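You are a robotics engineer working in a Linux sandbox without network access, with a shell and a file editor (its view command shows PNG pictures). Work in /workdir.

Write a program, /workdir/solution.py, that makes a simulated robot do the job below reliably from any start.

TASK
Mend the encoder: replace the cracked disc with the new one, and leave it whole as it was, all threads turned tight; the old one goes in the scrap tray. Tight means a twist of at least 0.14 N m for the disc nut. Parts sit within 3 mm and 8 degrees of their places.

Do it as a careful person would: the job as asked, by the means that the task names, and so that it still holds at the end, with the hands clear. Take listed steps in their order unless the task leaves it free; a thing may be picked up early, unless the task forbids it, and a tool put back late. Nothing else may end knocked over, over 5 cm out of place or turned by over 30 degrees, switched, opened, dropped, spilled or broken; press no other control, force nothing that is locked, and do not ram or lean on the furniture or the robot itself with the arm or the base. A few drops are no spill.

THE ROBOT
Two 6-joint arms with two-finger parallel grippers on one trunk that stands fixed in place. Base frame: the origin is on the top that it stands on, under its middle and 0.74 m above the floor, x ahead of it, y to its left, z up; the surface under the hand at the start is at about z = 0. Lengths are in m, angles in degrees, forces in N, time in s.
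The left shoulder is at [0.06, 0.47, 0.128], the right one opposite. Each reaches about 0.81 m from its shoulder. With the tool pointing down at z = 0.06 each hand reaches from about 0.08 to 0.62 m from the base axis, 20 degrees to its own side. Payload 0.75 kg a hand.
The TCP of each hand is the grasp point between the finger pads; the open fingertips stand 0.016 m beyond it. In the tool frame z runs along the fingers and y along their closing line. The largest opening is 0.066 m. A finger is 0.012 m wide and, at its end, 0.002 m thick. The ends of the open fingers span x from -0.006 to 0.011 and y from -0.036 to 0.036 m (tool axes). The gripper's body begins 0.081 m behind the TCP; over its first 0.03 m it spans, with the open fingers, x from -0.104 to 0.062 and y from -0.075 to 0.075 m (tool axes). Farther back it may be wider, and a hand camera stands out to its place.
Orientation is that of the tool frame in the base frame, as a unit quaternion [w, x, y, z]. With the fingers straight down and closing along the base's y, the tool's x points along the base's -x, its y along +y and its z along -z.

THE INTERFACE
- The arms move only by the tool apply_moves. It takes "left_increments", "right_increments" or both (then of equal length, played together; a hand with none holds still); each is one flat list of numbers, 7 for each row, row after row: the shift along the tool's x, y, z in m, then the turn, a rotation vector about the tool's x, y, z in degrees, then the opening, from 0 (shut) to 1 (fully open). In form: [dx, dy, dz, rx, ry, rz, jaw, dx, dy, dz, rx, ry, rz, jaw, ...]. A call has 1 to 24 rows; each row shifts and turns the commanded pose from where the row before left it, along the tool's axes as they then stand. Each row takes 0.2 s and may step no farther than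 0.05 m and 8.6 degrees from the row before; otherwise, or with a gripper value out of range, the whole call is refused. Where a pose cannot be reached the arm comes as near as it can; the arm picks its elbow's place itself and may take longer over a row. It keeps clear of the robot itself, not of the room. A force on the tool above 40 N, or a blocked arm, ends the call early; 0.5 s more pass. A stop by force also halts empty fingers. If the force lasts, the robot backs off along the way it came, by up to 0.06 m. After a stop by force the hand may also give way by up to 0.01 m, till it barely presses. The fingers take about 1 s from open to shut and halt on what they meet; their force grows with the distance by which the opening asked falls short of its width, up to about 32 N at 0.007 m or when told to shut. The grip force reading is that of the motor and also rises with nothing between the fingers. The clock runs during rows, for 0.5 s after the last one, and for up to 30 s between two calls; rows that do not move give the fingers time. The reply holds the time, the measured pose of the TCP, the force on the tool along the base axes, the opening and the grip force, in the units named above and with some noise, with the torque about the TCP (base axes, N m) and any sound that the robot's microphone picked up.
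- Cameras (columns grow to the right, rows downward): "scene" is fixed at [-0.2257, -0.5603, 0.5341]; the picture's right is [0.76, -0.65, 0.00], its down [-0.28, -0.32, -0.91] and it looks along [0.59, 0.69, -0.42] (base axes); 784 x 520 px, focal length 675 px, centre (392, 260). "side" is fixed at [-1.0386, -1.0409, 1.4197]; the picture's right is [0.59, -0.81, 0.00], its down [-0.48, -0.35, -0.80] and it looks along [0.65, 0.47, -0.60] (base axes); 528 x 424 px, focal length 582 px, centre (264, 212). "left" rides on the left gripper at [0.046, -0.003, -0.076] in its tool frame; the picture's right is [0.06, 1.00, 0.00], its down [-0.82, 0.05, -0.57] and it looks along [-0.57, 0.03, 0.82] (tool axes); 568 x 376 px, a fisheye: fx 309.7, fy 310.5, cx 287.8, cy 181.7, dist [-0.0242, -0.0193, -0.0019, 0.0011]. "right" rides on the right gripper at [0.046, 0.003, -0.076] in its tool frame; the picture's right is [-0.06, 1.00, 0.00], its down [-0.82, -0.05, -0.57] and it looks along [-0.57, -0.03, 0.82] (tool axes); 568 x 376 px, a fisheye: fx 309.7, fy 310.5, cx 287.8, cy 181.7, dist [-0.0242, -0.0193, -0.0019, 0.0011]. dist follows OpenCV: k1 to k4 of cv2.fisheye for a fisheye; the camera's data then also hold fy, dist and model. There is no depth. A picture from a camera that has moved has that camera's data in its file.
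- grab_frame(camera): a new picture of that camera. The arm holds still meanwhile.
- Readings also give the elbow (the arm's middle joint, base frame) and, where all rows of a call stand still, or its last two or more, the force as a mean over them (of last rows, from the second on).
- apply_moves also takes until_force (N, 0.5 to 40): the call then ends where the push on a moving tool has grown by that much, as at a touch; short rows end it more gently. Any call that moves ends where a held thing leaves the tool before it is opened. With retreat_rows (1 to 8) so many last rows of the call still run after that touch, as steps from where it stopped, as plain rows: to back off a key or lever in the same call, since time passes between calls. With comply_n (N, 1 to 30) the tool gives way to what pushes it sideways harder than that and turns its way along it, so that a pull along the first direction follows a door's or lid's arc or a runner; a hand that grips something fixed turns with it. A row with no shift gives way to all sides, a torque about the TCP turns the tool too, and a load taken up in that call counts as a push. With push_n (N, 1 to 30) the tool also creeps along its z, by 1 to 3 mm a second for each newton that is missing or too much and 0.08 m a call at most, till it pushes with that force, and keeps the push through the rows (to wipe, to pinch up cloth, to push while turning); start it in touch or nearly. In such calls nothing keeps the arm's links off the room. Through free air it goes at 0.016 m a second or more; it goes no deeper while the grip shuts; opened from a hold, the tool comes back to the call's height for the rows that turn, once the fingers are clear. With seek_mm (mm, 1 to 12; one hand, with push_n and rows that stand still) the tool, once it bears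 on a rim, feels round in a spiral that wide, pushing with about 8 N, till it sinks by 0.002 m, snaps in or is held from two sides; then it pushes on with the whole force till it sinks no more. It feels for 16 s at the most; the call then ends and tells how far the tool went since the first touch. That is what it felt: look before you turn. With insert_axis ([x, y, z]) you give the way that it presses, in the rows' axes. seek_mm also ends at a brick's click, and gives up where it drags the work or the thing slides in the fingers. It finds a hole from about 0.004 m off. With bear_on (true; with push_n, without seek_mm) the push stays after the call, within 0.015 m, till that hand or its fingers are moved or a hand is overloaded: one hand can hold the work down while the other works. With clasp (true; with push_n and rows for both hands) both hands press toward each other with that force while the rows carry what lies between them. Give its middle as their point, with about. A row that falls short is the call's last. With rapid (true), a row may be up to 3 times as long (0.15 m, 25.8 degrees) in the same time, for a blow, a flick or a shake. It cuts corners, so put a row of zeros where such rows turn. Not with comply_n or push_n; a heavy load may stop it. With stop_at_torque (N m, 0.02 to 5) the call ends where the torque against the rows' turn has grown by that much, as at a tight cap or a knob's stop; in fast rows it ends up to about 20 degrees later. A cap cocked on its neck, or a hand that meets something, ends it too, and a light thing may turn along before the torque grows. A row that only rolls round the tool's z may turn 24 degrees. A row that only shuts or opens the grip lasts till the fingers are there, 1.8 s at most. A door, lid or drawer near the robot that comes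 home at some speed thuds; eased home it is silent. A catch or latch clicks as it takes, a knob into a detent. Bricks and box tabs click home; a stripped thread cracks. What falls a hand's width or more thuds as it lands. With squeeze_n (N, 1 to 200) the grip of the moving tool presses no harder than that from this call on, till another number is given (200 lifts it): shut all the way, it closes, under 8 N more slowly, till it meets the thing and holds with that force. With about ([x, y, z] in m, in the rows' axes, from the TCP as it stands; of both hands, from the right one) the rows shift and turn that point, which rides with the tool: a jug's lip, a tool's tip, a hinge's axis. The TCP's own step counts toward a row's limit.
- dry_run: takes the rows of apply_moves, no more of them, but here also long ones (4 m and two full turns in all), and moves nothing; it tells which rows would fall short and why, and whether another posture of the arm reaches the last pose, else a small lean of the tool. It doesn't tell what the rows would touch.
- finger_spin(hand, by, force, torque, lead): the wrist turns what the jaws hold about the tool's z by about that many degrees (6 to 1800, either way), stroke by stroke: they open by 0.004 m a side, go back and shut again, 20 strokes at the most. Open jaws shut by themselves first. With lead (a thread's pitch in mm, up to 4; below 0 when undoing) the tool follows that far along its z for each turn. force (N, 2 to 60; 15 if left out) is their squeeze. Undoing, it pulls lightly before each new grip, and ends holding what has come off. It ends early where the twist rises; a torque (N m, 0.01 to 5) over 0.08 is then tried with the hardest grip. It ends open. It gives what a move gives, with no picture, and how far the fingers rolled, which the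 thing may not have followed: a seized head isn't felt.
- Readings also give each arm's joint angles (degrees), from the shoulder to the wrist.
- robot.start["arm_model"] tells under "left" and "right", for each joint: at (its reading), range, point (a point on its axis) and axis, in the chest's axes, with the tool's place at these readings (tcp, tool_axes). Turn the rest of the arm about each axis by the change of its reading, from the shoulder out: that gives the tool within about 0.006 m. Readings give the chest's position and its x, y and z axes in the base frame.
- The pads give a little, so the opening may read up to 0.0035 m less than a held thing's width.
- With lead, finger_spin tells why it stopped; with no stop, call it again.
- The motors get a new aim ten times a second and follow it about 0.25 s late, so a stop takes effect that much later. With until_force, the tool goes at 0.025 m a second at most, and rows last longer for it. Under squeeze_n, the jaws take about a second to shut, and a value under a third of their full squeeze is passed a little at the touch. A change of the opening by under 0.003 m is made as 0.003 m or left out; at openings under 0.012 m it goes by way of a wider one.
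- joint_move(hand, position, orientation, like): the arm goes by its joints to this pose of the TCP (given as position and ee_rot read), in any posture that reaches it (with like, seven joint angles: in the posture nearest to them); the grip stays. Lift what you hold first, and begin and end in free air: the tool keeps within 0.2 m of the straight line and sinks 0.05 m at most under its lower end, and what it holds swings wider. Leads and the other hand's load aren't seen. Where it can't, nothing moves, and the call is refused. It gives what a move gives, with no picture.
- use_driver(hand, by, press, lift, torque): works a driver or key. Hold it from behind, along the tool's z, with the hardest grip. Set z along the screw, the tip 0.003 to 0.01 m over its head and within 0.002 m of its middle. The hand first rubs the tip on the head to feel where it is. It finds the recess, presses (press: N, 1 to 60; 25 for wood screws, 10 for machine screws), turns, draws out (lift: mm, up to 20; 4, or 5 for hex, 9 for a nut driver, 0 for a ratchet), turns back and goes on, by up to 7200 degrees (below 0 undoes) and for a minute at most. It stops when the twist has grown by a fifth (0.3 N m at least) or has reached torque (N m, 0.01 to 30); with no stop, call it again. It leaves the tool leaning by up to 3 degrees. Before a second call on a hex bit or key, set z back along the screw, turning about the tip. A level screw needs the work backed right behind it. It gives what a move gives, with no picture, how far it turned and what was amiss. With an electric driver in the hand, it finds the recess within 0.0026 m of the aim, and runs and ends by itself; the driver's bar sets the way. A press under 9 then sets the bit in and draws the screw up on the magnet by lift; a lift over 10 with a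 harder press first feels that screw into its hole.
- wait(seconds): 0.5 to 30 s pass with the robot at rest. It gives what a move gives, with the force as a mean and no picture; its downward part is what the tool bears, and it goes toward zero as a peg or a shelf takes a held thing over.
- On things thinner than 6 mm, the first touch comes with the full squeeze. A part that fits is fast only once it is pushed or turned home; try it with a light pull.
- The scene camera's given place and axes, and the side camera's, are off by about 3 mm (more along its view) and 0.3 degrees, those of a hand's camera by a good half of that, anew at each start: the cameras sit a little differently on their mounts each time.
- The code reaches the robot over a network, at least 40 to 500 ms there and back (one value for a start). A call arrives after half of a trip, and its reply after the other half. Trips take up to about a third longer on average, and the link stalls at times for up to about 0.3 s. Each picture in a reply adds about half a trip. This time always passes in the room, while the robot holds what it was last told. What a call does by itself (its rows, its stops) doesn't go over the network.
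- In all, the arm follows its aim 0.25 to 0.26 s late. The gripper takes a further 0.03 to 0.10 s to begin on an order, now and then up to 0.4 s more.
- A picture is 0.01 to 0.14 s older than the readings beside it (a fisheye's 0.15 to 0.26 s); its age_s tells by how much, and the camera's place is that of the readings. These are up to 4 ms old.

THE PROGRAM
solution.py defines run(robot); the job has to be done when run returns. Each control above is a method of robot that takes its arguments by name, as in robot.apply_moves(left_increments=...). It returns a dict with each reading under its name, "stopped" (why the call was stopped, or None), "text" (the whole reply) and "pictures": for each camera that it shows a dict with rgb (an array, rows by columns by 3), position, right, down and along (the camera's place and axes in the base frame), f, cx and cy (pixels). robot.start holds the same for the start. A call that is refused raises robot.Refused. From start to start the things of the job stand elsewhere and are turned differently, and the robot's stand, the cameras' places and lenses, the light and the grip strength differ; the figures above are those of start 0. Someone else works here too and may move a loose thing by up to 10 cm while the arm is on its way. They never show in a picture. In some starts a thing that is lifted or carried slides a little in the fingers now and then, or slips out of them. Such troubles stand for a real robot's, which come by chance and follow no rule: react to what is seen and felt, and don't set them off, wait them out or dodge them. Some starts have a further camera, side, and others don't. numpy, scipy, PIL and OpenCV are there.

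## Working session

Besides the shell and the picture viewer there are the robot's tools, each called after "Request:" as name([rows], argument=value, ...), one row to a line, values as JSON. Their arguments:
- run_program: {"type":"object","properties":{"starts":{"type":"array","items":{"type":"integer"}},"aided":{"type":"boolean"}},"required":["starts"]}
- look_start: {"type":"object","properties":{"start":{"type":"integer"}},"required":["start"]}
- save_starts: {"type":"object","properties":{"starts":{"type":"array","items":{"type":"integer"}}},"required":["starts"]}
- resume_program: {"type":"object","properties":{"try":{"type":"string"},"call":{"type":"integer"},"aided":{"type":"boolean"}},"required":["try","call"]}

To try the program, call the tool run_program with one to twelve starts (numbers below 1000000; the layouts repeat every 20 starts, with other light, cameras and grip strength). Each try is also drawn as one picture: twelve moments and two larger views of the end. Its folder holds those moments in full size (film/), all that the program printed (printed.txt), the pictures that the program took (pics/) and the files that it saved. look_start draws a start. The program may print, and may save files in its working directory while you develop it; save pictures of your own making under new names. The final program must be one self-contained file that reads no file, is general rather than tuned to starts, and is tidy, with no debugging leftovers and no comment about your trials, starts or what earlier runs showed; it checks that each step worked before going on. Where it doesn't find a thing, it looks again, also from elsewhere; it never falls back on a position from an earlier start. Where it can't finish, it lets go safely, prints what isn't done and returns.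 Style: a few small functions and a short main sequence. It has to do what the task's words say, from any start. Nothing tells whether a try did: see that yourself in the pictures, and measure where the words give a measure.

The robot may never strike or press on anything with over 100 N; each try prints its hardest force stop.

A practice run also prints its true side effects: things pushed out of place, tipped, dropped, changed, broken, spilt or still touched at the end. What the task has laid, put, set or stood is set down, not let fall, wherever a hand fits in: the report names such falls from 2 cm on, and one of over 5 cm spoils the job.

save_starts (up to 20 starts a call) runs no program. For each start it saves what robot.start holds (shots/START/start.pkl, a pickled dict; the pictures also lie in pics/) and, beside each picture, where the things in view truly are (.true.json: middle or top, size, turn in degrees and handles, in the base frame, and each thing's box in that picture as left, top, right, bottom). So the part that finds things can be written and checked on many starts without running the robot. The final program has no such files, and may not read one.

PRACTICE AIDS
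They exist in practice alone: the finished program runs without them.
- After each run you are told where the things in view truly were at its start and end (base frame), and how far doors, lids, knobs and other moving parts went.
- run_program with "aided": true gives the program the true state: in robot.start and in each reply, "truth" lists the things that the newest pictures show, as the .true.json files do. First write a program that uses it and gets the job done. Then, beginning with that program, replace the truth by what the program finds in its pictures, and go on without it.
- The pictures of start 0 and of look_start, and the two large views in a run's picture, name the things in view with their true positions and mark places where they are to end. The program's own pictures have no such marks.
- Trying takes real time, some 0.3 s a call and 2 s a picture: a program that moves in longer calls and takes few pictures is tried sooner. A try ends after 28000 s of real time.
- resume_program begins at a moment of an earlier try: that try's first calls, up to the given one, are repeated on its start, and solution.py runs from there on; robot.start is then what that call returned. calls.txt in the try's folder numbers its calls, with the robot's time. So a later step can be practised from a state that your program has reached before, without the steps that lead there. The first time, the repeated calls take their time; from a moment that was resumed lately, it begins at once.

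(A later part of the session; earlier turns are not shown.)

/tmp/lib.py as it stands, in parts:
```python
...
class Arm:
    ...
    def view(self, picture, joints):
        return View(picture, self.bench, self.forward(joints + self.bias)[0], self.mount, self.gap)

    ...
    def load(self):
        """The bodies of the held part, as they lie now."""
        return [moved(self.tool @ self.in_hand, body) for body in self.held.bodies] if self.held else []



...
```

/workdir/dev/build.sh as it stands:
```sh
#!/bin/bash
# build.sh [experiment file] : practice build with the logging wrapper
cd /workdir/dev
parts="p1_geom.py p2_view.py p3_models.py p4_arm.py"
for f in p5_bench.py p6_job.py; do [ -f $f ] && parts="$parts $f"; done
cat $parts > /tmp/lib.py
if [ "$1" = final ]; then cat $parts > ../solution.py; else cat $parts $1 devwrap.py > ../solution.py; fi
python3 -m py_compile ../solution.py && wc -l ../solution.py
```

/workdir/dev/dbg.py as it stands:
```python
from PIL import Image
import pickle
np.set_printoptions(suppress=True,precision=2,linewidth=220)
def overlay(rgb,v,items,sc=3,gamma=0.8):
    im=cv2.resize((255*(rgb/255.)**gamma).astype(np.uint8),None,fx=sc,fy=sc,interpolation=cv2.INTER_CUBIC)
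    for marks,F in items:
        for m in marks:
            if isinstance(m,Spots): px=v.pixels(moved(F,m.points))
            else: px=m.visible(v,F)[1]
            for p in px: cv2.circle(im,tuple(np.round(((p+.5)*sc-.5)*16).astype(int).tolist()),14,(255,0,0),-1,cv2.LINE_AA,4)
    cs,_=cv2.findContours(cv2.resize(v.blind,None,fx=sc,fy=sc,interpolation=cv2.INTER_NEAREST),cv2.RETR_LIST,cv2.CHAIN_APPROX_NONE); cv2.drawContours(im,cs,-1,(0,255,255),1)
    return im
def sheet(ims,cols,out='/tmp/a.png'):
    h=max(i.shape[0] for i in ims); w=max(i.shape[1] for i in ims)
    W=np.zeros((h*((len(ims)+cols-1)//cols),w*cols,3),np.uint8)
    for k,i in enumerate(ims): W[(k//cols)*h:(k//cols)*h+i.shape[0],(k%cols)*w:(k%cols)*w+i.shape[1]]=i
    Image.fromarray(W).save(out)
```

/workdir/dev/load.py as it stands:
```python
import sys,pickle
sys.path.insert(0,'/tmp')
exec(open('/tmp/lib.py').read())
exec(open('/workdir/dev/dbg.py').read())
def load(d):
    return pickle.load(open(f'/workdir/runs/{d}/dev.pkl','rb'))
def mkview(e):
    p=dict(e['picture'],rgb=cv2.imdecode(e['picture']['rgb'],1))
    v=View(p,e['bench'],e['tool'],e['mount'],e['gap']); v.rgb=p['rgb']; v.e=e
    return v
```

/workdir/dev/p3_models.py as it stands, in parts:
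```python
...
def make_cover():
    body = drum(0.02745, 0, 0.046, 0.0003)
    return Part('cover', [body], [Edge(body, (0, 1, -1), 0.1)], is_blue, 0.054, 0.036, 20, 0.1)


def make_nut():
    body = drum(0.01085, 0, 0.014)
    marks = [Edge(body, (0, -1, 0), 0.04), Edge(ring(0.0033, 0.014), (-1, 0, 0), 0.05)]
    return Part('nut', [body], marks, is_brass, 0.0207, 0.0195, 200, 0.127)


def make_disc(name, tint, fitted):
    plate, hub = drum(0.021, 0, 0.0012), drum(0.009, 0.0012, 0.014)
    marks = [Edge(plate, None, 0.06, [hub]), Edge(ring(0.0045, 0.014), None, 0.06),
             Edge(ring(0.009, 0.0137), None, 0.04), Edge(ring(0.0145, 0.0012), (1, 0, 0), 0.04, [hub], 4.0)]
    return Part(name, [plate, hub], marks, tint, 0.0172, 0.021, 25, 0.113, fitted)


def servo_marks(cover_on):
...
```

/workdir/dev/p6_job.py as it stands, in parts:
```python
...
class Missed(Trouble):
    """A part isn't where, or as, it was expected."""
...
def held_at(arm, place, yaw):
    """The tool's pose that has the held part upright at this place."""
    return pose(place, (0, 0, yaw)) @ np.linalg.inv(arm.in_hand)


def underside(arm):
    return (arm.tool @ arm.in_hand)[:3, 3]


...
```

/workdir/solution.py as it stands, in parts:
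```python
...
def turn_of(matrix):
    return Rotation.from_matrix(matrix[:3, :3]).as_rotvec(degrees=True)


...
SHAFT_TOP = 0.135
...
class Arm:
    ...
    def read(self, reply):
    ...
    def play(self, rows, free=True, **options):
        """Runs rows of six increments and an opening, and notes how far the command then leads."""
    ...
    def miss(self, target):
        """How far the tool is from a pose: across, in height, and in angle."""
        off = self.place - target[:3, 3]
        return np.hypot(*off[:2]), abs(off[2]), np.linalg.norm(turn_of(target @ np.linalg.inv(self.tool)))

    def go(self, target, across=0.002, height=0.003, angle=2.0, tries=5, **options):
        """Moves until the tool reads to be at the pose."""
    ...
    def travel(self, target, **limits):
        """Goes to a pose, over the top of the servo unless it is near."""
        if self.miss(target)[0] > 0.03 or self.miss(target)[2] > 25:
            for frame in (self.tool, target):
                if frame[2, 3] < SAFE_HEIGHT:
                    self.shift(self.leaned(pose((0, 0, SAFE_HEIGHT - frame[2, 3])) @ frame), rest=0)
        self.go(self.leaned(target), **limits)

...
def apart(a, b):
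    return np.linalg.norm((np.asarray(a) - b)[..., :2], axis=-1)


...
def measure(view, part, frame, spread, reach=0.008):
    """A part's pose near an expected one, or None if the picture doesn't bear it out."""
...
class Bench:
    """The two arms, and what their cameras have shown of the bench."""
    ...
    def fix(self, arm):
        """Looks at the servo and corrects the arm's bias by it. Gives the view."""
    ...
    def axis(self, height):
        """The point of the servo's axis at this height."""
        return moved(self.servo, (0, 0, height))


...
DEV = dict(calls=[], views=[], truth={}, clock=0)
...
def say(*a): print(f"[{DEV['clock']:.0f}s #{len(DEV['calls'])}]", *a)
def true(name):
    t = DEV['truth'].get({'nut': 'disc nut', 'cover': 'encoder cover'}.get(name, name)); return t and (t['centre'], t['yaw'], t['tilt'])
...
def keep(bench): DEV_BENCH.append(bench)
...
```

```bash
cd /workdir; head -40 runs/014_start0/printed.txt
```

```text
[9s #7]    servo 2 [0.91 1.   1.   1.  ] [290.22 -62.1  141.74] [ 0.33 -3.86  0.77]
[9s #7] first fix right [281.09 -62.94  -0.  ] [0.   0.   0.77] bias [-2.22  0.54 -0.93  3.84  1.18 -1.67]
[20s #14]    servo 6 [1.   0.51 1.   0.94] [264.72 -73.19 129.64] [-0.53 -0.35 -2.81]
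[20s #14] first fix left [281.09 -62.94  -0.  ] [0.   0.   0.77] bias [-1.35 -0.7   0.57  0.02  0.77  2.24]
[20s #14]    sight 3 new disc [ 158. -508.  312. -232.] [0.58 0.94] 0.94
[20s #14]    sight 4 new disc [ 312. -228.  480. -278.] [0.97 0.47] 0.97
[20s #14] found new disc [ 312. -228.    0.] ([0.305, -0.232, 0.011], -68.0, 0)
[20s #14]    sight 3 scrap tray [290. 160.] [0.62] 0.62
[20s #14]    sight 4 scrap tray [270. 172.] [0.59] 0.59
[20s #14] found scrap tray [270. 172.   0.] ([0.285, 0.16, 0.01], -90.0, 0)
[27s #17]    servo 12 [1.   1.   1.   0.97] [282.45 -68.35 128.44] [-0.2   0.21  0.96]
[30s #20]    servo 13 [1.   0.98 1.   0.98] [280.83 -63.47 130.08] [-0.    0.13  0.74]
[34s #22]   # 22 heard: pop
[34s #22] grip cover gap 54.2 [ 2.55 -0.76 37.54]
[45s #27]   # 27 stopped in row 8 (right hand): the force on the tool changed by as much as was asked; the commanded pose now lies on the row's line, as far along as t
[45s #27] set down cover [ 209.74 -205.86   -1.52] [ 0.7 -0.4  0.7] stopped in row 8 (right hand): the force on the tool changed by as much as was asked; the commanded pose now lies on the row's line, as far along as the tool got
[57s #35]    servo 14 [1. 1. 1.] [281.27 -63.42 129.96] [-0.13 -0.17  0.63]
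[59s #37]    servo 15 [1.   0.99 1.  ] [281.29 -62.47 130.47] [-0.01  0.01  0.65]
[66s #42] grip nut gap 20.7 [ 1.35 -0.13 19.32]
[70s #44] stroke height 127.6 rose 3.2 [279.8  -63.39 131.27] [ -3.6  -5.3 -20.7] 0.0207
[80s #50] grip nut gap 20.7 [ 2.43  0.74 18.07]
[85s #52] stroke height 128.5 rose 2.9 [280.22 -63.06 132.76] [ -0.2  -0.2 -17.6] 0.0207
[96s #59] grip nut gap 20.7 [ 1.16 -0.05 19.29]
[101s #61] stroke height 129.5 rose 2.7 [280.04 -63.42 132.17] [ -0.9  -1.6 -19.2] 0.0207
[110s #67] grip nut gap 20.7 [ 0.44 -0.05 19.52]
[115s #69] stroke height 130.4 rose 1.0 [279.91 -63.34 130.27] [ -1.3   1.6 -19.3] 0.0203
[122s #73] grip nut gap 20.3 [ 1.26 -1.12 19.37]
[127s #75] stroke height 131.3 rose 2.0 [280.16 -63.41 133.65] [ -0.9   0.5 -18.3] 0.0203
[139s #83] grip nut gap 20.3 [ 1.6   0.83 19.96]
[144s #85] stroke height 132.2 rose 3.0 [279.53 -63.72 135.35] [  0.3   2.6 -18.2] 0.0203
[154s #91] grip nut gap 20.3 [ 1.24 -0.11 18.85]
[158s #93] stroke height 133.1 rose 7.4 [281.47 -62.36 140.11] [-1.3 -0.6 -4.9] 0.0203
[175s #101]   # 101 stopped in row 8 (right hand): the force on the tool changed by as much as was asked; the commanded pose now lies on the row's line, as far along as t
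[175s #101] set down nut [207.77  87.75  -2.11] [-2.  -7.  -0.1] stopped in row 8 (right hand): the force on the tool changed by as much as was asked; the commanded pose now lies on the row's line, as far along as the tool got
[187s #109]    servo 16 [1. 1. 1.] [280.8  -63.25 130.06] [ 0.07 -0.04  0.76]
[189s #111]    servo 17 [1. 1. 1.] [281.03 -62.54 129.84] [-0.02 -0.08  0.87]
[195s #115] grip cracked disc gap 17.2 [ 2.04 -0.84 20.12]
[206s #120]   # 120 stopped in row 4 (right hand): the force on the tool changed by as much as was asked; the commanded pose now lies on the row's line, as far along as t
[206s #120] set down cracked disc [401.77   1.96  13.1 ] [-5.6 -7.7 -1.9] stopped in row 4 (right hand): the force on the tool changed by as much as was asked; the commanded pose now lies on the row's line, as far along as the tool got
[217s #127]    sight 18 new disc [ 314. -224.  480. -270.  486. -212.] [0.97 0.51 0.46] 0.97
```

View /workdir/runs/014_start0/film.png

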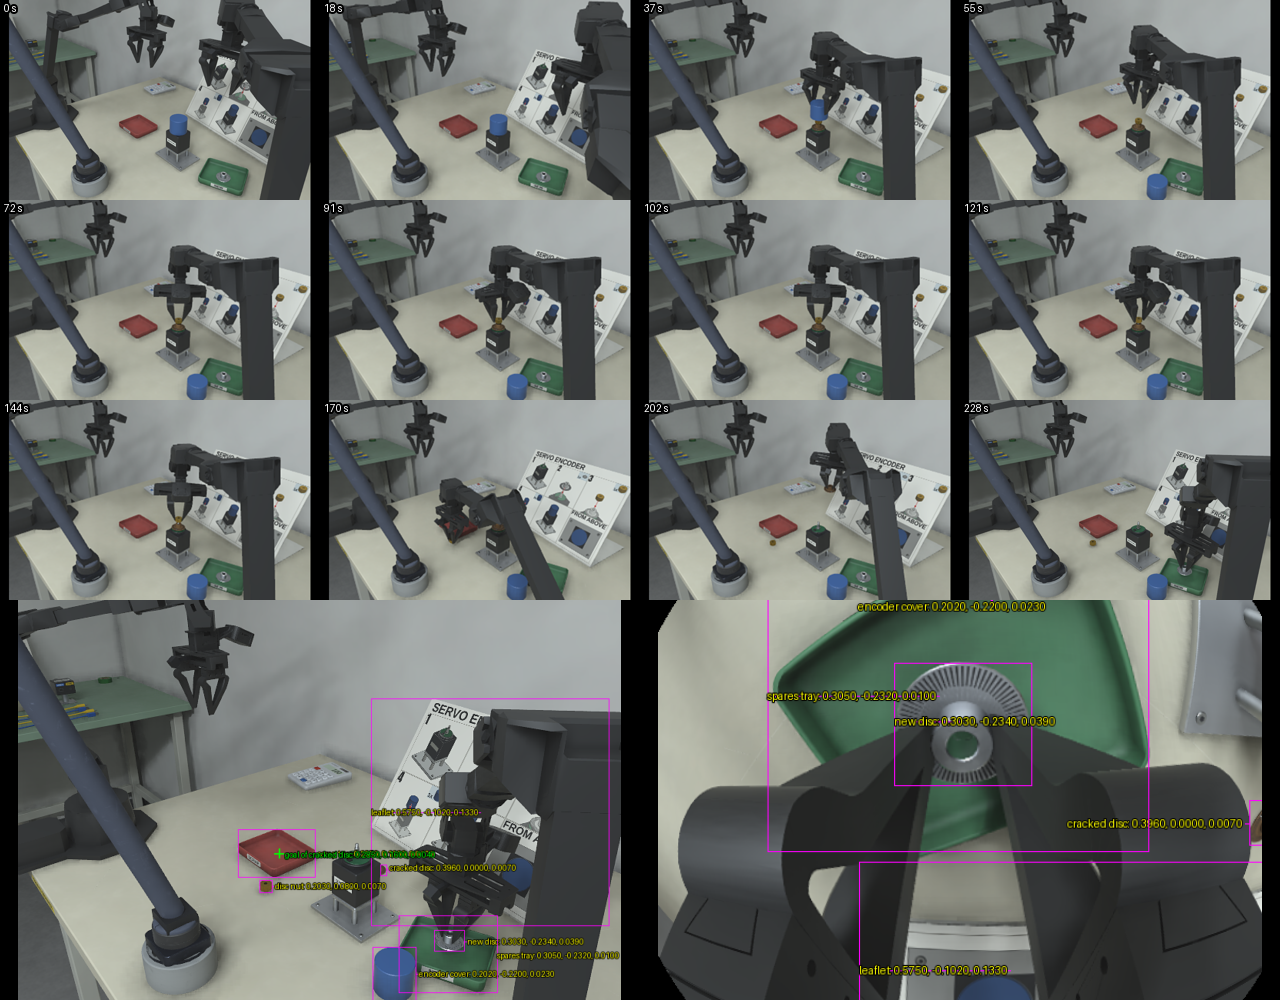

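```bash
cd /workdir; cat > dev/calls.py <<'E'
import sys,pickle,numpy as np
np.set_printoptions(suppress=True,precision=1,linewidth=250,sign=' ',floatmode='fixed')
D=pickle.load(open(f'/workdir/runs/{sys.argv[1]}/dev.pkl','rb')); a,b=int(sys.argv[2]),int(sys.argv[3])
for n,(name,kw,r) in enumerate(D['calls'],1):
    if a<=n<=b and name=='apply_moves':
        h='right' if 'right_increments' in kw else 'left'; rows=np.reshape(kw[h+'_increments'],(-1,7))
        print(n,h[0],f"{r['clock']:6.1f}",len(rows),'cmd',rows[:,:3].sum(0)*1000,rows[:,3:6].sum(0),f'{rows[-1,6]*66:.0f}','pos',np.array(r[h+'_position'])*1000,'F',np.array(r[h+'_wrist_force']),'T',[f'{t:.2f}' for t in r[h+'_wrist_torque']][2],f"gap {r[h+'_finger_gap']*1000:.1f} q6 {r[h+'_joint angles'][6]}",{k:v for k,v in kw.items() if 'incr' not in k},(r['stopped'] or '')[:20])
    elif a<=n<=b: print(n,name)
E
python3 dev/calls.py 014_start0 20 134
```

```text
20 grab_frame
21 r   32.6 8 cmd [  1.4   3.0  49.8] [ 1.1  0.9  0.1] 66 pos [280.5 -66.3 136.0] F [ 0.9  1.6  2.9] T -0.01 gap 65.9 q6 62.2 {} 
22 r   34.0 1 cmd [ 0.0  0.0  0.0] [ 0.0  0.0  0.0] 0 pos [280.7 -66.4 133.6] F [-1.0 -2.7  2.1] T -0.01 gap 54.2 q6 62.1 {'squeeze_n': 20} 
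23 r   36.9 12 cmd [ -4.6  -0.9 -70.9] [-1.7 -1.0  0.8] 0 pos [280.2 -68.6 185.9] F [-1.1 -0.7 -4.5] T 0.01 gap 54.2 q6 62.1 {} 
24 r   38.2 2 cmd [ -0.8  -0.1 -12.3] [ 0.0  0.0  0.2] 0 pos [280.1 -68.5 199.8] F [-1.2 -2.0 -3.2] T 0.06 gap 54.2 q6 62.3 {} 
25 r   40.4 8 cmd [  69.7 -146.6    2.7] [-0.6 -0.7 -1.0] 0 pos [ 213.8 -214.6  199.3] F [ 3.0  5.9  1.8] T -0.03 gap 54.2 q6 60.6 {} 
26 r   42.8 9 cmd [  15.2    1.8  154.1] [ 1.4  1.6 -1.9] 0 pos [ 209.8 -213.1   54.6] F [ 0.5  0.3  3.6] T -0.01 gap 54.2 q6 61.2 {} 
27 r   45.0 12 cmd [ 3.7 -2.1 31.1] [ 0.4  0.9 -0.2] 0 pos [ 208.6 -214.1   33.4] F [ 0.7 -0.4  0.7] T -0.02 gap 54.2 q6 60.8 {'until_force': 5} stopped in row 8 (ri
28 r   46.3 4 cmd [-0.0  0.0 -0.0] [-0.0 -0.0 -0.0] 0 pos [ 207.4 -216.6   34.1] F [-1.9 -2.6 -0.4] T 0.01 gap 54.2 q6 60.8 {} 
29 r   47.3 1 cmd [ 0.0  0.0  0.0] [ 0.0  0.0  0.0] 66 pos [ 207.0 -216.2   34.2] F [-0.6 -1.1 -0.2] T 0.05 gap 65.9 q6 60.6 {} 
30 r   49.7 9 cmd [ -6.4   2.0 -59.9] [-1.3 -1.3  0.7] 66 pos [ 209.6 -216.5   86.6] F [-0.4  0.5 -5.0] T 0.03 gap 65.9 q6 60.3 {} 
31 r   51.5 1 cmd [ 0.0  0.0  0.0] [ 0.0  0.0  0.0] 37 pos [ 209.8 -216.1   87.2] F [-0.8  0.3 -2.7] T 0.02 gap 37.1 q6 60.6 {} 
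32 r   53.2 6 cmd [  -9.2    0.5 -112.6] [-0.6 -0.9  1.3] 37 pos [ 210.7 -216.5  198.7] F [ 0.7  0.7 -4.0] T 0.01 gap 37.1 q6 60.4 {} 
33 r   55.4 8 cmd [-71.1 150.2   9.0] [ 2.7  1.1  0.7] 37 pos [280.0 -66.7 203.1] F [-5.0 -8.5 -3.8] T 0.03 gap 37.1 q6 62.2 {} 
34 r   57.2 6 cmd [  0.5   0.7  25.4] [-0.0  0.4 -0.0] 37 pos [281.8 -64.1 181.8] F [ 1.1  1.7  3.4] T 0.01 gap 37.1 q6 62.2 {} 
35 grab_frame
36 r   59.1 6 cmd [ 3.6 -4.0  4.2] [-0.9 -1.0 -0.3] 37 pos [280.6 -66.8 163.3] F [ 4.0  7.6  2.0] T -0.02 gap 37.1 q6 62.5 {} 
37 grab_frame
38 r   61.3 7 cmd [  2.8   2.0  33.8] [ 1.6  1.3 -0.2] 37 pos [279.5 -65.8 142.9] F [ 1.8  1.6  2.3] T -0.02 gap 37.1 q6 62.7 {} 
39 r   62.6 4 cmd [ -2.2  -4.6 -16.0] [-1.0 -0.9 -0.1] 37 pos [280.2 -69.1 142.5] F [ 4.1  7.9  1.2] T 0.00 gap 37.1 q6 62.5 {} 
40 r   64.0 4 cmd [ 0.6  5.3 -4.4] [-1.4 -0.3  0.3] 37 pos [279.5 -67.8 144.4] F [ 2.0  1.7 -2.0] T 0.00 gap 37.1 q6 62.6 {} 
41 r   65.4 4 cmd [-0.6  1.2 -1.0] [-0.3 -0.1  0.0] 37 pos [279.8 -66.5 145.2] F [ 1.9  1.4 -1.5] T -0.01 gap 37.1 q6 62.6 {} 
42 r   66.4 1 cmd [ 0.0  0.0  0.0] [ 0.0  0.0  0.0] 0 pos [279.6 -66.4 145.5] F [ 2.2  3.3 -0.2] T 0.01 gap 20.7 q6 62.6 {'squeeze_n': 200} 
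43 r   69.0 10 cmd [ 0.0  0.0 -0.6] [   0.0    0.0 -227.5] 0 pos [277.3 -67.2 146.2] F [-0.3 -2.1 -0.1] T -0.02 gap 20.7 q6 -163.8 {} 
44 r   70.5 5 cmd [-1.8  1.2 -9.2] [-0.2 -0.5  0.1] 0 pos [276.6 -67.9 149.4] F [ -3.6  -5.3 -20.7] T 0.03 gap 20.7 q6 -164.6 {} 
45 r   71.9 4 cmd [ 0.4 -1.2 26.4] [-0.7 -1.7  0.1] 0 pos [276.6 -67.8 149.4] F [-4.9 -5.2 14.0] T -0.08 gap 20.7 q6 -164.5 {} 
46 r   72.9 1 cmd [ 0.0  0.0  0.0] [ 0.0  0.0  0.0] 31 pos [279.7 -64.6 148.6] F [ 1.0  1.7  3.0] T -0.03 gap 30.8 q6 -164.5 {} 
47 r   76.2 14 cmd [ 0.0  0.0  0.0] [   0.0    0.0  329.5] 31 pos [279.1 -65.0 145.4] F [ 0.0  0.0  1.9] T -0.01 gap 30.8 q6 164.5 {} 
48 r   77.6 4 cmd [ -6.4   0.7 -11.9] [-0.3  1.0  0.2] 31 pos [278.5 -69.0 144.0] F [ 4.2  9.5  1.9] T -0.01 gap 30.8 q6 165.0 {} 
49 r   79.0 4 cmd [ 2.1 -0.4 -3.6] [ 0.1  0.6 -0.7] 31 pos [277.4 -68.9 144.5] F [ 0.8  2.5 -2.7] T 0.03 gap 30.8 q6 164.6 {} 
50 r   80.0 1 cmd [ 0.0  0.0  0.0] [ 0.0  0.0  0.0] 0 pos [277.5 -69.0 144.7] F [ 2.3  4.1 -3.5] T -0.04 gap 20.7 q6 164.6 {'squeeze_n': 200} 
51 r   83.3 14 cmd [ 0.0  0.0 -0.9] [   0.0    0.0 -329.5] 0 pos [277.1 -67.5 146.7] F [ 1.6  5.0 -7.1] T 0.00 gap 20.7 q6 -164.2 {} 
52 r   84.9 5 cmd [ 1.0  0.4 -9.7] [ 0.1  0.3  0.1] 0 pos [276.3 -68.5 149.6] F [ -0.2  -0.2 -17.6] T -0.03 gap 20.7 q6 -164.9 {} 
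53 r   86.3 4 cmd [ 0.0 -0.6 10.5] [ 0.0  0.2  0.3] 0 pos [276.2 -68.6 149.6] F [ 0.6  4.5  3.0] T 0.02 gap 20.7 q6 -164.5 {} 
54 r   87.3 1 cmd [ 0.0  0.0  0.0] [ 0.0  0.0  0.0] 31 pos [277.9 -66.6 149.7] F [ 3.8  7.7  1.3] T -0.05 gap 30.8 q6 -164.5 {} 
55 r   90.7 14 cmd [ 0.0  0.0  0.0] [   0.0    0.0  329.5] 31 pos [277.6 -67.8 149.7] F [-0.9 -1.4 -2.9] T 0.03 gap 30.8 q6 164.0 {} 
56 r   92.0 4 cmd [  0.6   0.4  13.2] [ 0.3 -2.1 -0.1] 31 pos [278.6 -68.0 149.1] F [-3.6 -3.9  0.6] T 0.02 gap 30.8 q6 164.8 {} 
57 r   93.4 4 cmd [ 0.1 -1.2  2.1] [ 0.1 -0.7 -0.8] 31 pos [278.4 -69.5 145.2] F [-4.8 -8.2 -2.7] T 0.00 gap 30.8 q6 164.4 {} 
58 r   94.8 4 cmd [  1.5  -0.1 -15.7] [-0.4  2.6 -0.1] 31 pos [278.4 -67.7 146.7] F [-0.6 -1.4 -3.8] T 0.01 gap 30.8 q6 164.0 {} 
59 r   95.8 1 cmd [ 0.0  0.0  0.0] [ 0.0  0.0  0.0] 0 pos [278.3 -67.0 146.7] F [ 2.7  5.0  0.9] T -0.02 gap 20.7 q6 164.0 {'squeeze_n': 200} 
60 r   99.1 14 cmd [ 0.0  0.0 -0.9] [   0.0    0.0 -329.0] 0 pos [277.8 -66.8 147.6] F [ 1.0 -0.3  0.0] T 0.01 gap 20.7 q6 -163.9 {} 
61 r  100.7 5 cmd [  0.0   0.8 -10.4] [-0.0 -0.1  0.1] 0 pos [276.9 -67.8 150.3] F [ -0.9  -1.6 -19.2] T -0.02 gap 20.7 q6 -164.5 {} 
62 r  102.1 4 cmd [ 0.3  0.5  9.2] [ 0.1  0.3  0.5] 0 pos [276.9 -67.9 150.4] F [-0.1  2.9  2.2] T -0.04 gap 20.3 q6 -164.5 {} 
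63 r  103.1 1 cmd [ 0.0  0.0  0.0] [ 0.0  0.0  0.0] 31 pos [277.8 -66.6 150.6] F [ 1.5  3.6 -0.6] T -0.04 gap 30.4 q6 -164.6 {} 
64 r  106.4 14 cmd [ 0.0  0.0  0.0] [   0.0    0.0  329.5] 31 pos [279.1 -66.3 151.2] F [ 2.1  5.3  0.1] T 0.01 gap 30.4 q6 164.2 {} 
65 r  107.8 4 cmd [-1.3 -1.5 18.2] [ 0.7 -2.3 -0.2] 31 pos [278.3 -66.8 149.3] F [ 0.1  1.6  2.8] T -0.02 gap 30.4 q6 165.1 {} 
66 r  109.2 4 cmd [-1.4  0.6  1.5] [-0.2 -0.4 -1.0] 31 pos [278.5 -67.1 147.8] F [-0.7 -0.7  1.1] T -0.02 gap 30.4 q6 164.3 {} 
67 r  110.2 1 cmd [ 0.0  0.0  0.0] [ 0.0  0.0  0.0] 0 pos [278.1 -67.1 147.0] F [ 2.1  2.9  7.2] T -0.02 gap 20.7 q6 164.4 {'squeeze_n': 200} 
68 r  113.5 14 cmd [ 0.0  0.0 -0.9] [   0.0    0.0 -329.2] 0 pos [277.6 -67.0 147.6] F [-0.5  0.3  3.0] T -0.05 gap 20.3 q6 -164.3 {} 
69 r  115.1 5 cmd [  0.8   1.5 -24.2] [ 0.5  2.1  0.2] 0 pos [277.2 -67.3 148.6] F [ -1.3   1.6 -19.3] T 0.01 gap 20.3 q6 -164.9 {} 
70 r  116.5 4 cmd [-0.0 -0.8 10.5] [ 0.0  0.2  0.3] 0 pos [277.1 -67.4 148.6] F [ 2.5  5.5  3.1] T -0.02 gap 20.3 q6 -164.9 {} 
71 r  117.5 1 cmd [ 0.0  0.0  0.0] [ 0.0  0.0  0.0] 31 pos [278.0 -66.4 149.0] F [ 2.3  5.9  0.2] T 0.04 gap 30.4 q6 -164.7 {} 
72 r  120.8 14 cmd [ 0.0  0.0  0.0] [   0.0    0.0  329.7] 31 pos [279.2 -68.2 148.6] F [-0.3 -1.5 -3.0] T 0.01 gap 30.4 q6 164.3 {} 
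73 r  121.8 1 cmd [ 0.0  0.0  0.0] [ 0.0  0.0  0.0] 0 pos [277.8 -68.0 149.1] F [ 1.2  4.0  0.3] T -0.01 gap 20.3 q6 164.9 {'squeeze_n': 200} 
74 r  125.3 14 cmd [ 0.0  0.0 -0.9] [   0.0    0.0 -329.8] 0 pos [277.3 -67.2 149.8] F [ 1.1  3.1 -2.1] T 0.00 gap 20.3 q6 -164.2 {} 
75 r  126.9 5 cmd [ -0.1   0.9 -12.0] [ 0.1  0.3  0.1] 0 pos [276.8 -68.1 151.8] F [ -0.9   0.5 -18.3] T -0.02 gap 20.3 q6 -164.6 {} 
76 r  128.2 4 cmd [-0.1 -0.6  9.4] [ 0.1  0.3  0.3] 0 pos [276.7 -68.2 151.8] F [ 1.9  6.2  3.4] T 0.01 gap 20.3 q6 -164.5 {} 
77 r  129.2 1 cmd [ 0.0  0.0  0.0] [ 0.0  0.0  0.0] 31 pos [278.9 -66.6 151.7] F [ 4.5  8.8  1.6] T -0.01 gap 30.4 q6 -164.5 {} 
78 r  132.6 14 cmd [ 0.0  0.0  0.0] [   0.0    0.0  329.6] 31 pos [278.7 -67.5 151.7] F [ 1.9  2.8 -2.0] T -0.02 gap 30.4 q6 164.3 {} 
79 r  134.0 4 cmd [ 0.9 -1.5 15.2] [ 0.9 -2.5 -0.1] 31 pos [277.1 -68.5 148.4] F [-3.0 -8.3 -3.0] T 0.00 gap 30.4 q6 165.1 {} 
80 r  135.3 4 cmd [  1.2   3.1 -16.6] [-1.1  2.6 -0.7] 31 pos [279.7 -66.4 150.3] F [ 0.6  0.3 -3.2] T -0.05 gap 30.4 q6 164.5 {} 
81 r  136.7 4 cmd [-4.1 -2.4  1.8] [ 0.6 -1.0 -0.1] 31 pos [279.5 -67.2 150.1] F [ 4.8  9.9  0.2] T 0.01 gap 30.4 q6 164.5 {} 
82 r  138.1 4 cmd [-1.1 -1.1  0.4] [ 0.2 -0.3 -0.1] 31 pos [277.5 -68.1 150.0] F [ 4.6  9.2 -0.3] T -0.01 gap 30.4 q6 164.4 {} 
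83 r  139.1 1 cmd [ 0.0  0.0  0.0] [ 0.0  0.0  0.0] 0 pos [277.9 -68.4 150.1] F [ 4.7  9.3  0.0] T -0.02 gap 20.3 q6 164.1 {'squeeze_n': 200} 
84 r  142.4 14 cmd [ 0.0  0.0 -0.9] [   0.0    0.0 -329.1] 0 pos [277.3 -67.5 151.0] F [ 4.4  8.5 -0.3] T 0.00 gap 20.3 q6 -164.1 {} 
85 r  144.0 5 cmd [  1.3   0.4 -11.1] [ 0.1  0.5  0.1] 0 pos [276.2 -68.6 154.0] F [  0.3   2.6 -18.2] T 0.00 gap 20.3 q6 -164.7 {} 
86 r  145.4 4 cmd [ 0.0 -0.6 10.5] [ 0.1  0.2  0.3] 0 pos [276.1 -68.7 154.0] F [ 3.3  6.7  4.0] T 0.02 gap 20.3 q6 -164.8 {} 
87 r  146.4 1 cmd [ 0.0  0.0  0.0] [ 0.0  0.0  0.0] 31 pos [276.7 -67.9 153.0] F [ 4.3  8.6  2.4] T -0.01 gap 30.4 q6 -164.5 {} 
88 r  149.7 14 cmd [ 0.0  0.0  0.0] [   0.0    0.0  329.6] 31 pos [277.4 -70.1 153.8] F [ 2.4  2.9 -0.5] T -0.04 gap 30.4 q6 164.2 {} 
89 r  151.1 4 cmd [  1.0   0.0  13.7] [ 0.2 -2.3 -0.1] 31 pos [277.4 -70.7 151.3] F [-4.2 -8.1 -2.5] T 0.01 gap 30.4 q6 165.1 {} 
90 r  152.5 4 cmd [ 3.8  0.0  0.8] [ 0.1  0.8 -0.5] 31 pos [278.4 -67.8 149.9] F [-4.9 -7.4 -1.6] T -0.04 gap 30.4 q6 164.8 {} 
91 r  153.5 1 cmd [ 0.0  0.0  0.0] [ 0.0  0.0  0.0] 0 pos [278.1 -67.0 150.2] F [ -5.6 -10.3   0.6] T -0.04 gap 20.3 q6 164.8 {'squeeze_n': 200} 
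92 r  156.8 14 cmd [ 0.0  0.0 -0.9] [   0.0    0.0 -329.8] 0 pos [277.9 -66.5 150.4] F [-2.8 -5.5  0.1] T 0.02 gap 20.3 q6 -164.4 {} 
93 r  158.4 5 cmd [ -1.2   1.9 -22.9] [ 0.3  1.2  0.2] 0 pos [278.3 -66.7 157.8] F [-1.3 -0.6 -4.9] T -0.01 gap 20.3 q6 -165.0 {} 
94 r  160.6 8 cmd [  0.4   1.3 -19.3] [-0.1 -0.3  0.2] 0 pos [278.4 -66.8 176.7] F [ 0.7  1.9 -4.1] T -0.02 gap 20.3 q6 -165.1 {} 
95 r  163.2 10 cmd [ 0.0  0.0  0.0] [   0.0    0.0  227.6] 0 pos [278.0 -66.9 178.5] F [-0.2 -1.1 -4.7] T 0.03 gap 20.3 q6 61.6 {} 
96 r  164.9 4 cmd [ -1.0  -1.2 -21.6] [ 0.2  0.1  0.3] 0 pos [278.0 -67.6 200.0] F [-0.2 -2.1 -5.0] T 0.00 gap 20.3 q6 62.2 {} 
97 r  167.0 8 cmd [  71.8  158.7   19.8] [-15.1  -3.8   1.5] 0 pos [ 208.7   89.5  200.6] F [ -2.9 -13.3  -6.3] T 0.00 gap 20.3 q6 76.5 {} 
98 r  169.6 10 cmd [ 22.1 -26.8 171.3] [15.5  4.4 -1.8] 0 pos [ 204.1   87.3   27.1] F [ -2.8 -14.2  -1.0] T -0.03 gap 20.3 q6 76.5 {} 
99 r  171.0 4 cmd [ -3.8   0.9 -17.6] [-1.6 -0.3  0.1] 0 pos [ 205.1   87.3   27.3] F [  2.8  14.9   0.3] T -0.07 gap 20.3 q6 76.4 {} 
100 r  172.4 4 cmd [ 0.8  0.4 -8.9] [-0.6 -0.5 -0.4] 0 pos [ 205.8   86.2   31.9] F [ 4.0 18.0 -1.1] T -0.02 gap 20.3 q6 76.1 {} 
101 r  175.2 10 cmd [ 5.6 -2.2 43.9] [ 1.4  0.8  0.0] 0 pos [ 204.7   87.1   18.0] F [-2.0 -7.0 -0.1] T 0.01 gap 20.3 q6 76.2 {'until_force': 5} stopped in row 8 (ri
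102 r  176.6 4 cmd [-0.0  0.0  0.0] [ 0.0  0.0  0.0] 0 pos [ 204.1   85.5   18.2] F [-2.2 -7.2 -1.1] T 0.01 gap 20.3 q6 76.2 {} 
103 r  177.6 1 cmd [ 0.0  0.0  0.0] [ 0.0  0.0  0.0] 37 pos [ 203.8   85.6   18.3] F [-0.8 -4.2  0.4] T -0.01 gap 36.3 q6 76.2 {} 
104 r  179.8 8 cmd [ -4.2   1.9 -53.5] [-1.7 -0.5  0.5] 37 pos [ 204.1   85.3   53.9] F [-0.3 -1.3 -3.7] T -0.02 gap 36.3 q6 76.0 {} 
105 r  181.2 1 cmd [ 0.0  0.0  0.0] [ 0.0  0.0  0.0] 33 pos [ 204.6   86.4   58.7] F [ 0.7  4.7 -1.1] T 0.03 gap 33.5 q6 76.0 {} 
106 r  183.2 7 cmd [ -12.6   12.7 -141.2] [-14.6  -3.6   0.8] 33 pos [ 203.7   84.9  195.5] F [ 0.6 -0.1 -4.0] T 0.00 gap 33.5 q6 76.1 {} 
107 r  185.4 8 cmd [ -76.4 -151.8  -17.3] [15.1  3.5 -0.4] 33 pos [278.5 -66.1 207.4] F [ 2.4  7.4  0.8] T -0.01 gap 33.5 q6 62.4 {} 
108 r  187.2 6 cmd [-0.4  3.6 40.5] [ 1.6 -0.2 -0.3] 33 pos [282.4 -66.1 184.2] F [ 0.7  1.2  4.2] T 0.00 gap 33.5 q6 62.6 {} 
109 grab_frame
110 r  189.1 6 cmd [  4.4   0.9  24.0] [ 0.8  0.8 -0.8] 33 pos [280.3 -65.6 159.4] F [ 0.3  0.7  2.9] T -0.04 gap 33.5 q6 62.4 {} 
111 grab_frame
112 r  191.3 7 cmd [  1.5   0.2  27.6] [ 0.2 -0.3 -0.1] 33 pos [280.1 -65.9 131.0] F [-0.6 -1.1  1.8] T 0.03 gap 33.5 q6 62.8 {} 
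113 r  192.7 4 cmd [ -1.7  -1.5 -18.4] [-1.7 -0.6  0.1] 33 pos [279.3 -68.1 130.8] F [ 1.2  1.7 -3.7] T 0.01 gap 33.5 q6 62.5 {} 
114 r  194.0 4 cmd [-1.0  3.5 -2.2] [-0.8 -0.8  0.1] 33 pos [279.8 -65.8 132.1] F [ 2.5  4.1 -1.4] T 0.00 gap 33.5 q6 62.7 {} 
115 r  195.4 1 cmd [ 0.0  0.0  0.0] [ 0.0  0.0  0.0] 0 pos [280.0 -65.6 132.6] F [ 1.5  1.7  0.2] T -0.01 gap 17.2 q6 62.7 {'squeeze_n': 25} 
116 r  198.2 11 cmd [ -2.9  -1.5 -42.3] [ 0.2  0.0  0.5] 0 pos [281.0 -65.6 172.9] F [-0.5 -0.8 -4.4] T 0.01 gap 17.2 q6 62.8 {} 
117 r  199.7 4 cmd [ -2.1  -0.2 -25.8] [ 0.0 -0.0  0.3] 0 pos [281.0 -65.7 201.1] F [-1.6 -0.5 -5.4] T -0.01 gap 17.2 q6 62.3 {} 
118 r  202.0 8 cmd [-128.0   41.8   33.6] [ -8.0 -10.7 -29.2] 0 pos [ 398.5    2.7  204.1] F [ -9.0 -12.0  -5.8] T -0.06 gap 17.2 q6 25.4 {} 
119 r  204.6 10 cmd [  32.9    0.6  165.5] [ 6.5 14.1 -1.5] 0 pos [ 398.6    5.0   34.1] F [ -9.1 -13.7  -1.1] T 0.01 gap 17.2 q6 25.0 {} 
120 r  205.9 10 cmd [  3.0   0.1  20.1] [-0.2 -0.7  0.1] 0 pos [ 399.1    5.0   34.8] F [-5.6 -7.7 -1.9] T 0.03 gap 17.2 q6 25.0 {'until_force': 5} stopped in row 4 (ri
121 r  207.3 4 cmd [ 0.0  0.0  0.0] [-0.0 -0.0 -0.0] 0 pos [ 398.2    5.1   34.5] F [ 1.6  3.1  0.4] T -0.01 gap 17.2 q6 25.0 {} 
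122 r  208.2 1 cmd [ 0.0  0.0  0.0] [ 0.0  0.0  0.0] 33 pos [ 397.9    4.2   28.5] F [  7.4  10.2   1.6] T -0.01 gap 33.1 q6 25.0 {} 
123 r  210.4 8 cmd [ -1.7  -1.5 -29.1] [-1.4 -2.9  0.1] 33 pos [ 397.0    3.8   48.0] F [  9.7  14.4   1.0] T 0.00 gap 33.1 q6 25.1 {} 
124 r  212.4 7 cmd [ -26.1   -0.1 -150.4] [ -6.4 -13.9   1.1] 33 pos [ 396.5    3.1  197.3] F [-0.2 -0.8 -3.9] T -0.04 gap 33.1 q6 25.4 {} 
125 r  215.0 10 cmd [ 147.9 -199.0  -34.1] [ 11.3  13.8  29.2] 33 pos [ 309.8 -233.3  203.4] F [ 4.6  5.9  1.1] T 0.04 gap 33.1 q6 44.7 {} 
126 r  217.2 8 cmd [   8.4    2.8  112.0] [ 1.6  1.5 -1.6] 33 pos [ 307.2 -235.4  100.6] F [ 0.4  0.6  2.9] T -0.02 gap 33.1 q6 44.7 {} 
127 grab_frame
128 r  219.4 7 cmd [  2.6   5.6  58.8] [ 0.9  0.8 -0.9] 33 pos [ 308.1 -232.5   41.8] F [ 1.5  1.6  3.0] T -0.05 gap 33.1 q6 45.4 {} 
129 r  220.8 4 cmd [-1.9  3.3 -2.4] [-0.6 -0.3 -0.3] 33 pos [ 307.8 -231.2   41.4] F [-2.4 -2.1  2.0] T -0.01 gap 33.1 q6 45.4 {} 
130 r  222.1 4 cmd [ -3.4   0.9 -13.5] [-1.3 -1.1  0.4] 33 pos [ 307.9 -230.8   44.1] F [-0.5  0.3 -4.9] T 0.02 gap 33.1 q6 44.6 {} 
131 grab_frame
132 r  224.3 7 cmd [ 4.1 -0.6 33.8] [ 1.3  1.2 -0.3] 33 pos [ 310.9 -228.8   24.8] F [ 1.0  0.4  2.7] T -0.05 gap 33.1 q6 45.3 {} 
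133 r  225.6 1 cmd [ 0.0  0.0  0.0] [ 0.0  0.0  0.0] 0 pos [ 310.7 -228.9   24.0] F [ 0.3 -0.7  5.6] T -0.02 gap 16.4 q6 45.3 {'squeeze_n': 25} 
134 r  227.6 7 cmd [ -5.6   0.8 -42.5] [-0.9 -1.4  0.4] 0 pos [ 309.1 -231.5   52.1] F [ 0.1  0.8 -5.7] T 0.01 gap 16.4 q6 45.6 {} 
```

```bash
cd /workdir; tail -3 runs/014_start0/calls.txt | cut -c1-200
cat > dev/mkresume.py <<'E'
import sys,pickle,base64,zlib,subprocess
run,call,exp=sys.argv[1],int(sys.argv[2]),sys.argv[3]
D=pickle.load(open(f'/workdir/runs/{run}/dev.pkl','rb'))
call-=D.get('first',0)
maps={k:(v.astype('float16') if k=='clearance' else v) for k,v in D['maps'].items()}
blob=base64.b64encode(zlib.compress(pickle.dumps((D['states'][call],maps)),9)).decode()
open('/workdir/dev/_resume.py','w').write(f'''
import base64, zlib, pickle
def restore(robot):
    state, maps = pickle.loads(zlib.decompress(base64.b64decode({blob!r})))
    DEV['first'] = {int(sys.argv[2])}
    b = Bench(robot); keep(b)
    b.servo = state['servo']; b.bare, b.low, b.clearance = maps['bare'], maps['low'], maps['clearance'].astype(float)
    things = {{t.name: t for t in b.parts + [b.scrap]}}
    for n, (place, fitted) in state['things'].items(): things[n].place, things[n].fitted = place, fitted
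    for a in b.arms:
        for k, v in state['arms'][a.hand].items(): setattr(a, k, v)
        a.held = a.held and things[a.held]
        if a.hand == state['worker']: b.worker = a
    return b
'''+open('/workdir/dev/'+exp).read())
subprocess.run(['/workdir/dev/build.sh','_resume.py'])
E
cat >> dev/p6_job.py <<'E'


def line_up(bench, arm, height):
    """Brings the held part over the shaft, with its underside at this height."""
    part = arm.held
    arm.travel(held_at(arm, bench.axis(height + 0.008), 0), across=0.004, height=0.004)
    for _ in range(4):
        frame = measure(bench.fix(arm), part, arm.tool @ arm.in_hand, [0.002, 0.001, 0.002, 1, 3, 0], 0.004)
        if frame is None:
            raise Missed(f'the {part.name} is not as it was in the fingers')
        arm.in_hand = np.linalg.inv(arm.tool) @ frame
        target = held_at(arm, bench.axis(height), 0)
        say('line up', (frame[:3, 3] - bench.axis(height)) * 1000, turn_of(frame), 'in hand', arm.in_hand[:3, 3] * 1000, turn_of(np.diag([-1, 1, -1, 1]) @ arm.in_hand), true(part.name))
        if apart(frame[:3, 3], bench.axis(height)) < 0.001 and np.all(np.less(arm.miss(target), (0.003, 0.003, 1.5))):
            break
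        arm.go(target, across=0.0007, height=0.002, angle=1, tries=8)
E
cat > dev/e11.py <<'E'
def run(robot):
    b = restore(robot); arm = b.worker
    line_up(b, arm, SHAFT_TOP + 0.005)
    for k in range(4):
        arm.play([[0,0,0,0,0,0,0]]*4, push_n=4)
        say('push', (underside(arm)-b.axis(0))*1000, arm.force, arm.text)
    b.fix(arm); say(true('new disc'))
E
python3 dev/mkresume.py 014_start0 134 e11.py
```

```text
132 224.3 s apply_moves
133 225.6 s apply_moves
134 227.6 s apply_moves
1024 ../solution.py
```

Request:
resume_program(try="014_start0", call=134, aided=true)

```text
start 0: the program ran to its end; ended at 242 s after 12 calls; force stops 0; side effects: en disc is still touched; picture: runs/015_start0/film.png
truly, at the start (base frame, m): new disc middle [0.305, -0.232, 0.011], turned -68.0 degrees; encoder cover middle [0.275, -0.07, 0.123], turned -90.0 degrees; scrap top [0.285, 0.16, 0.004], turned -90.0 degrees; spares tray middle [0.305, -0.232, 0.01], turned -68.0 degrees; scrap tray middle [0.285, 0.16, 0.01], turned -90.0 degrees; leaflet middle [0.575, -0.102, 0.133], turned -97.0 degrees
truly, at the end (base frame, m): new disc middle [0.275, -0.07, 0.12], turned -69.0 degrees; disc nut middle [0.203, 0.08, 0.007], turned 103.0 degrees; encoder cover middle [0.202, -0.22, 0.023], turned -90.0 degrees; cracked disc middle [0.396, 0.0, 0.007], turned -57.0 degrees; scrap top [0.285, 0.16, 0.004], turned -90.0 degrees; spares tray middle [0.305, -0.232, 0.01], turned -68.0 degrees; scrap tray middle [0.285, 0.16, 0.01], turned -90.0 degrees; leaflet middle [0.575, -0.102, 0.133], turned -97.0 degrees
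w: [0.0102, 0.5079, 0.427]
right_position: [0.2806, -0.066, 0.1462]
right_ee_rot: [0.052, -0.011, 0.999, -0.005]
right_wrist_force: [2.6, 7.1, 2.2]
right_mean force: [3.42, 7.41, 1.71]
right_wrist_torque: [-0.15, 0.12, 0.02]
right_finger_gap: 0.0164
right_grasp_force: 22.0
right_joint angles: [63.8, 19.5, 0.0, 79.3, -5.7, 79.2, 63.5]
right_elbow: [0.1289, -0.3301, 0.391]
right joints allow a turn about the tool's z of: [110.0, -230.0]
chest position: [-0.0001, -0.0, 0.128]
chest axes: [[1.0, 0.0, 0.0], [0.0, 1.0, 0.0], [0.0, 0.0, 1.0]]
[241s #10] push [  1.09   0.3  118.56] [1.1 4.9 2.9] clock: 240.8
left_position: [0.2462, 0.3255, 0.2808]
left_ee_rot: [0.003, 0.032, 0.999, -0.009]
left_wrist_force: [0.1, -0.4, -0.4]
left_mean force: [-0.12, 0.1, 0.03]
left_wrist_torque: [0.02, 0.03, 0.01]
left_finger_gap: 0.0659
left_grasp_force: 0.1
left_joint angles: [37.3, -23.0, 0.0, 102.8, 0.6, 99.3, 33.7]
left_elbow: [0.0102, 0.5079, 0.427]
right_position: [0.281, -0.0663, 0.1385]
right_ee_rot: [0.052, -0.011, 0.999, -0.003]
right_wrist_force: [1.1, 4.9, 2.9]
right_mean force: [2.1, 5.74, 1.64]
right_wrist_torque: [-0.15, 0.06, 0.01]
right_finger_gap: 0.0164
right_grasp_force: 21.2
right_joint angles: [63.7, 19.5, 0.0, 80.8, -5.6, 77.4, 63.5]
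right_elbow: [0.1289, -0.3301, 0.391]
right joints allow a turn about the tool's z of: [110.0, -230.0]
chest position: [-0.0001, -0.0, 0.128]
chest axes: [[1.0, 0.0, 0.0], [0.0, 1.0, 0.0], [0.0, 0.0, 1.0]]
[242s #11] push [  0.96   0.77 113.55] [0.  3.9 9.9] clock: 242.2
left_position: [0.2462, 0.3255, 0.2808]
left_ee_rot: [0.003, 0.032, 0.999, -0.009]
left_wrist_force: [-0.3, 0.6, 0.0]
left_mean force: [0.12, -0.12, -0.09]
left_wrist_torque: [-0.03, 0.01, 0.02]
left_finger_gap: 0.0659
left_grasp_force: 0.1
left_joint angles: [37.3, -23.0, 0.0, 102.8, 0.6, 99.3, 33.7]
left_elbow: [0.0102, 0.5079, 0.427]
right_position: [0.2807, -0.066, 0.1335]
right_ee_rot: [0.053, -0.011, 0.999, 0.0]
right_wrist_force: [0.0, 3.9, 9.9]
right_mean force: [0.13, 3.16, 4.83]
right_wrist_torque: [-0.27, 0.22, 0.02]
right_finger_gap: 0.0164
right_grasp_force: 21.8
right_joint angles: [63.7, 19.5, 0.0, 81.8, -5.6, 76.0, 63.5]
right_elbow: [0.1289, -0.3301, 0.391]
right joints allow a turn about the tool's z of: [110.0, -230.0]
chest position: [-0.0001, -0.0, 0.128]
chest axes: [[1.0, 0.0, 0.0001], [0.0, 1.0, 0.0], [-0.0001, 0.0, 1.0]]
[242s #12]    servo 2 [1. 1. 1.] [281.4  -62.42 130.3 ] [0.09 0.24 0.7 ]
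[242s #12] ([0.275, -0.07, 0.12], -69.0, 1)
```

```bash
cd /workdir; grep '^\[' runs/015_start0/printed.txt; python3 dev/calls.py 015_start0 1 20; cat > dev/notes.py <<'E'
exec(open('/workdir/dev/load.py').read())
# notes.py RUN view... : overlays
D=load(sys.argv[1]); parts={p.name:p for p in (make_cover(),make_nut(),make_disc('cracked disc',0,0),make_disc('new disc',0,0))}
ims=[]; nums=[int(a) for a in sys.argv[2:]] or sorted({n[0] for n in D['notes']})
for k in nums:
    v=mkview(D['views'][k]); items=[]; im=None
    for n,name,F,tool in D['notes']:
        if n==k:
            F=v.tool@np.linalg.inv(tool)@F
            items.append((servo_marks(name!='servo') if name.startswith('servo') else parts[name].marks,F))
    im=overlay(v.rgb,v,items,2); cv2.putText(im,str(k),(10,40),0,1.2,(255,255,0),2)
    ims.append(im[:560,200:940] if len(nums)>2 else im)
sheet(ims,min(3,len(ims)) if len(ims)!=4 else 2)
E
python3 dev/notes.py 015_start0
```

```text
[234s #4]    servo 0 [1. 1. 1.] [280.94 -63.11 129.88] [-0.08 -0.18  0.8 ]
[234s #4]    measure 0 new disc [0.93 0.66 0.64 0.34] [282.19 -59.97 150.98] [-0.19  0.86 -0.02]
[234s #4] line up [ 1.1   2.97 10.98] [-0.19  0.86 -0.02] in hand [ 2.66 -0.12 21.04] [-0.08  1.42  0.  ] ([0.275, -0.067, 0.158], -68.0, 0)
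[236s #7]    servo 1 [1. 1. 1.] [281.44 -62.78 129.79] [-0.02  0.14  0.76]
[236s #7]    measure 1 new disc [0.97 0.86 0.64 0.23] [281.23 -63.36 139.29] [ 0.06 -1.26 -0.02]
[236s #7] line up [ 0.14 -0.42 -0.71] [ 0.06 -1.26 -0.02] in hand [ 2.71 -0.16 20.99] [ 0.22  0.59 -0.01] ([0.275, -0.07, 0.146], -68.0, 2)
[238s #8] push [ -0.19   0.04 132.8 ] [4.5 7.  1.3] clock: 238.1
[240s #9] push [  0.55   0.45 126.27] [2.6 7.1 2.2] clock: 239.5
[241s #10] push [  1.09   0.3  118.56] [1.1 4.9 2.9] clock: 240.8
[242s #11] push [  0.96   0.77 113.55] [0.  3.9 9.9] clock: 242.2
[242s #12]    servo 2 [1. 1. 1.] [281.4  -62.42 130.3 ] [0.09 0.24 0.7 ]
[242s #12] ([0.275, -0.07, 0.12], -69.0, 1)
1 r  229.6 7 cmd [  -9.4   -6.9 -144.9] [ 0.3 -0.5  1.7] 0 pos [ 311.7 -232.0  195.6] F [ 0.5  1.3 -4.4] T 0.05 gap 16.4 q6 45.1 {} 
2 r  231.8 8 cmd [  27.3  168.2    0.2] [ 0.4  0.0  0.5] 0 pos [280.7 -65.1 198.3] F [-3.8 -9.8 -4.5] T 0.04 gap 16.4 q6 62.7 {} 
3 r  233.6 6 cmd [ 1.8 -2.6 17.4] [-2.0 -0.6 -0.0] 0 pos [281.6 -63.1 170.9] F [ 2.6  4.9  0.8] T 0.02 gap 16.4 q6 62.9 {} 
4 grab_frame
5 r  235.1 4 cmd [ 3.2 -2.5 10.6] [-0.1 -1.1 -0.2] 0 pos [281.8 -67.1 158.8] F [ 5.0  9.3  2.5] T 0.01 gap 16.4 q6 63.2 {} 
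6 r  236.5 4 cmd [ 1.5  0.7 -1.4] [-0.0 -0.3 -0.4] 0 pos [280.6 -66.4 159.2] F [ 5.5  9.3  2.3] T -0.05 gap 16.4 q6 63.4 {} 
7 grab_frame
8 r  238.1 4 cmd [ 0.0  0.0  0.0] [ 0.0  0.0  0.0] 0 pos [280.1 -66.2 152.7] F [ 4.5  7.0  1.3] T 0.06 gap 16.4 q6 63.4 {'push_n': 4} 
9 r  239.5 4 cmd [ 0.0  0.0  0.0] [ 0.0  0.0  0.0] 0 pos [280.6 -66.0 146.2] F [ 2.6  7.1  2.2] T 0.02 gap 16.4 q6 63.5 {'push_n': 4} 
10 r  240.8 4 cmd [ 0.0  0.0  0.0] [ 0.0  0.0  0.0] 0 pos [281.0 -66.3 138.5] F [ 1.1  4.9  2.9] T 0.01 gap 16.4 q6 63.5 {'push_n': 4} 
11 r  242.2 4 cmd [ 0.0  0.0  0.0] [ 0.0  0.0  0.0] 0 pos [280.7 -66.0 133.5] F [ 0.0  3.9  9.9] T 0.02 gap 16.4 q6 63.5 {'push_n': 4} 
12 grab_frame
```

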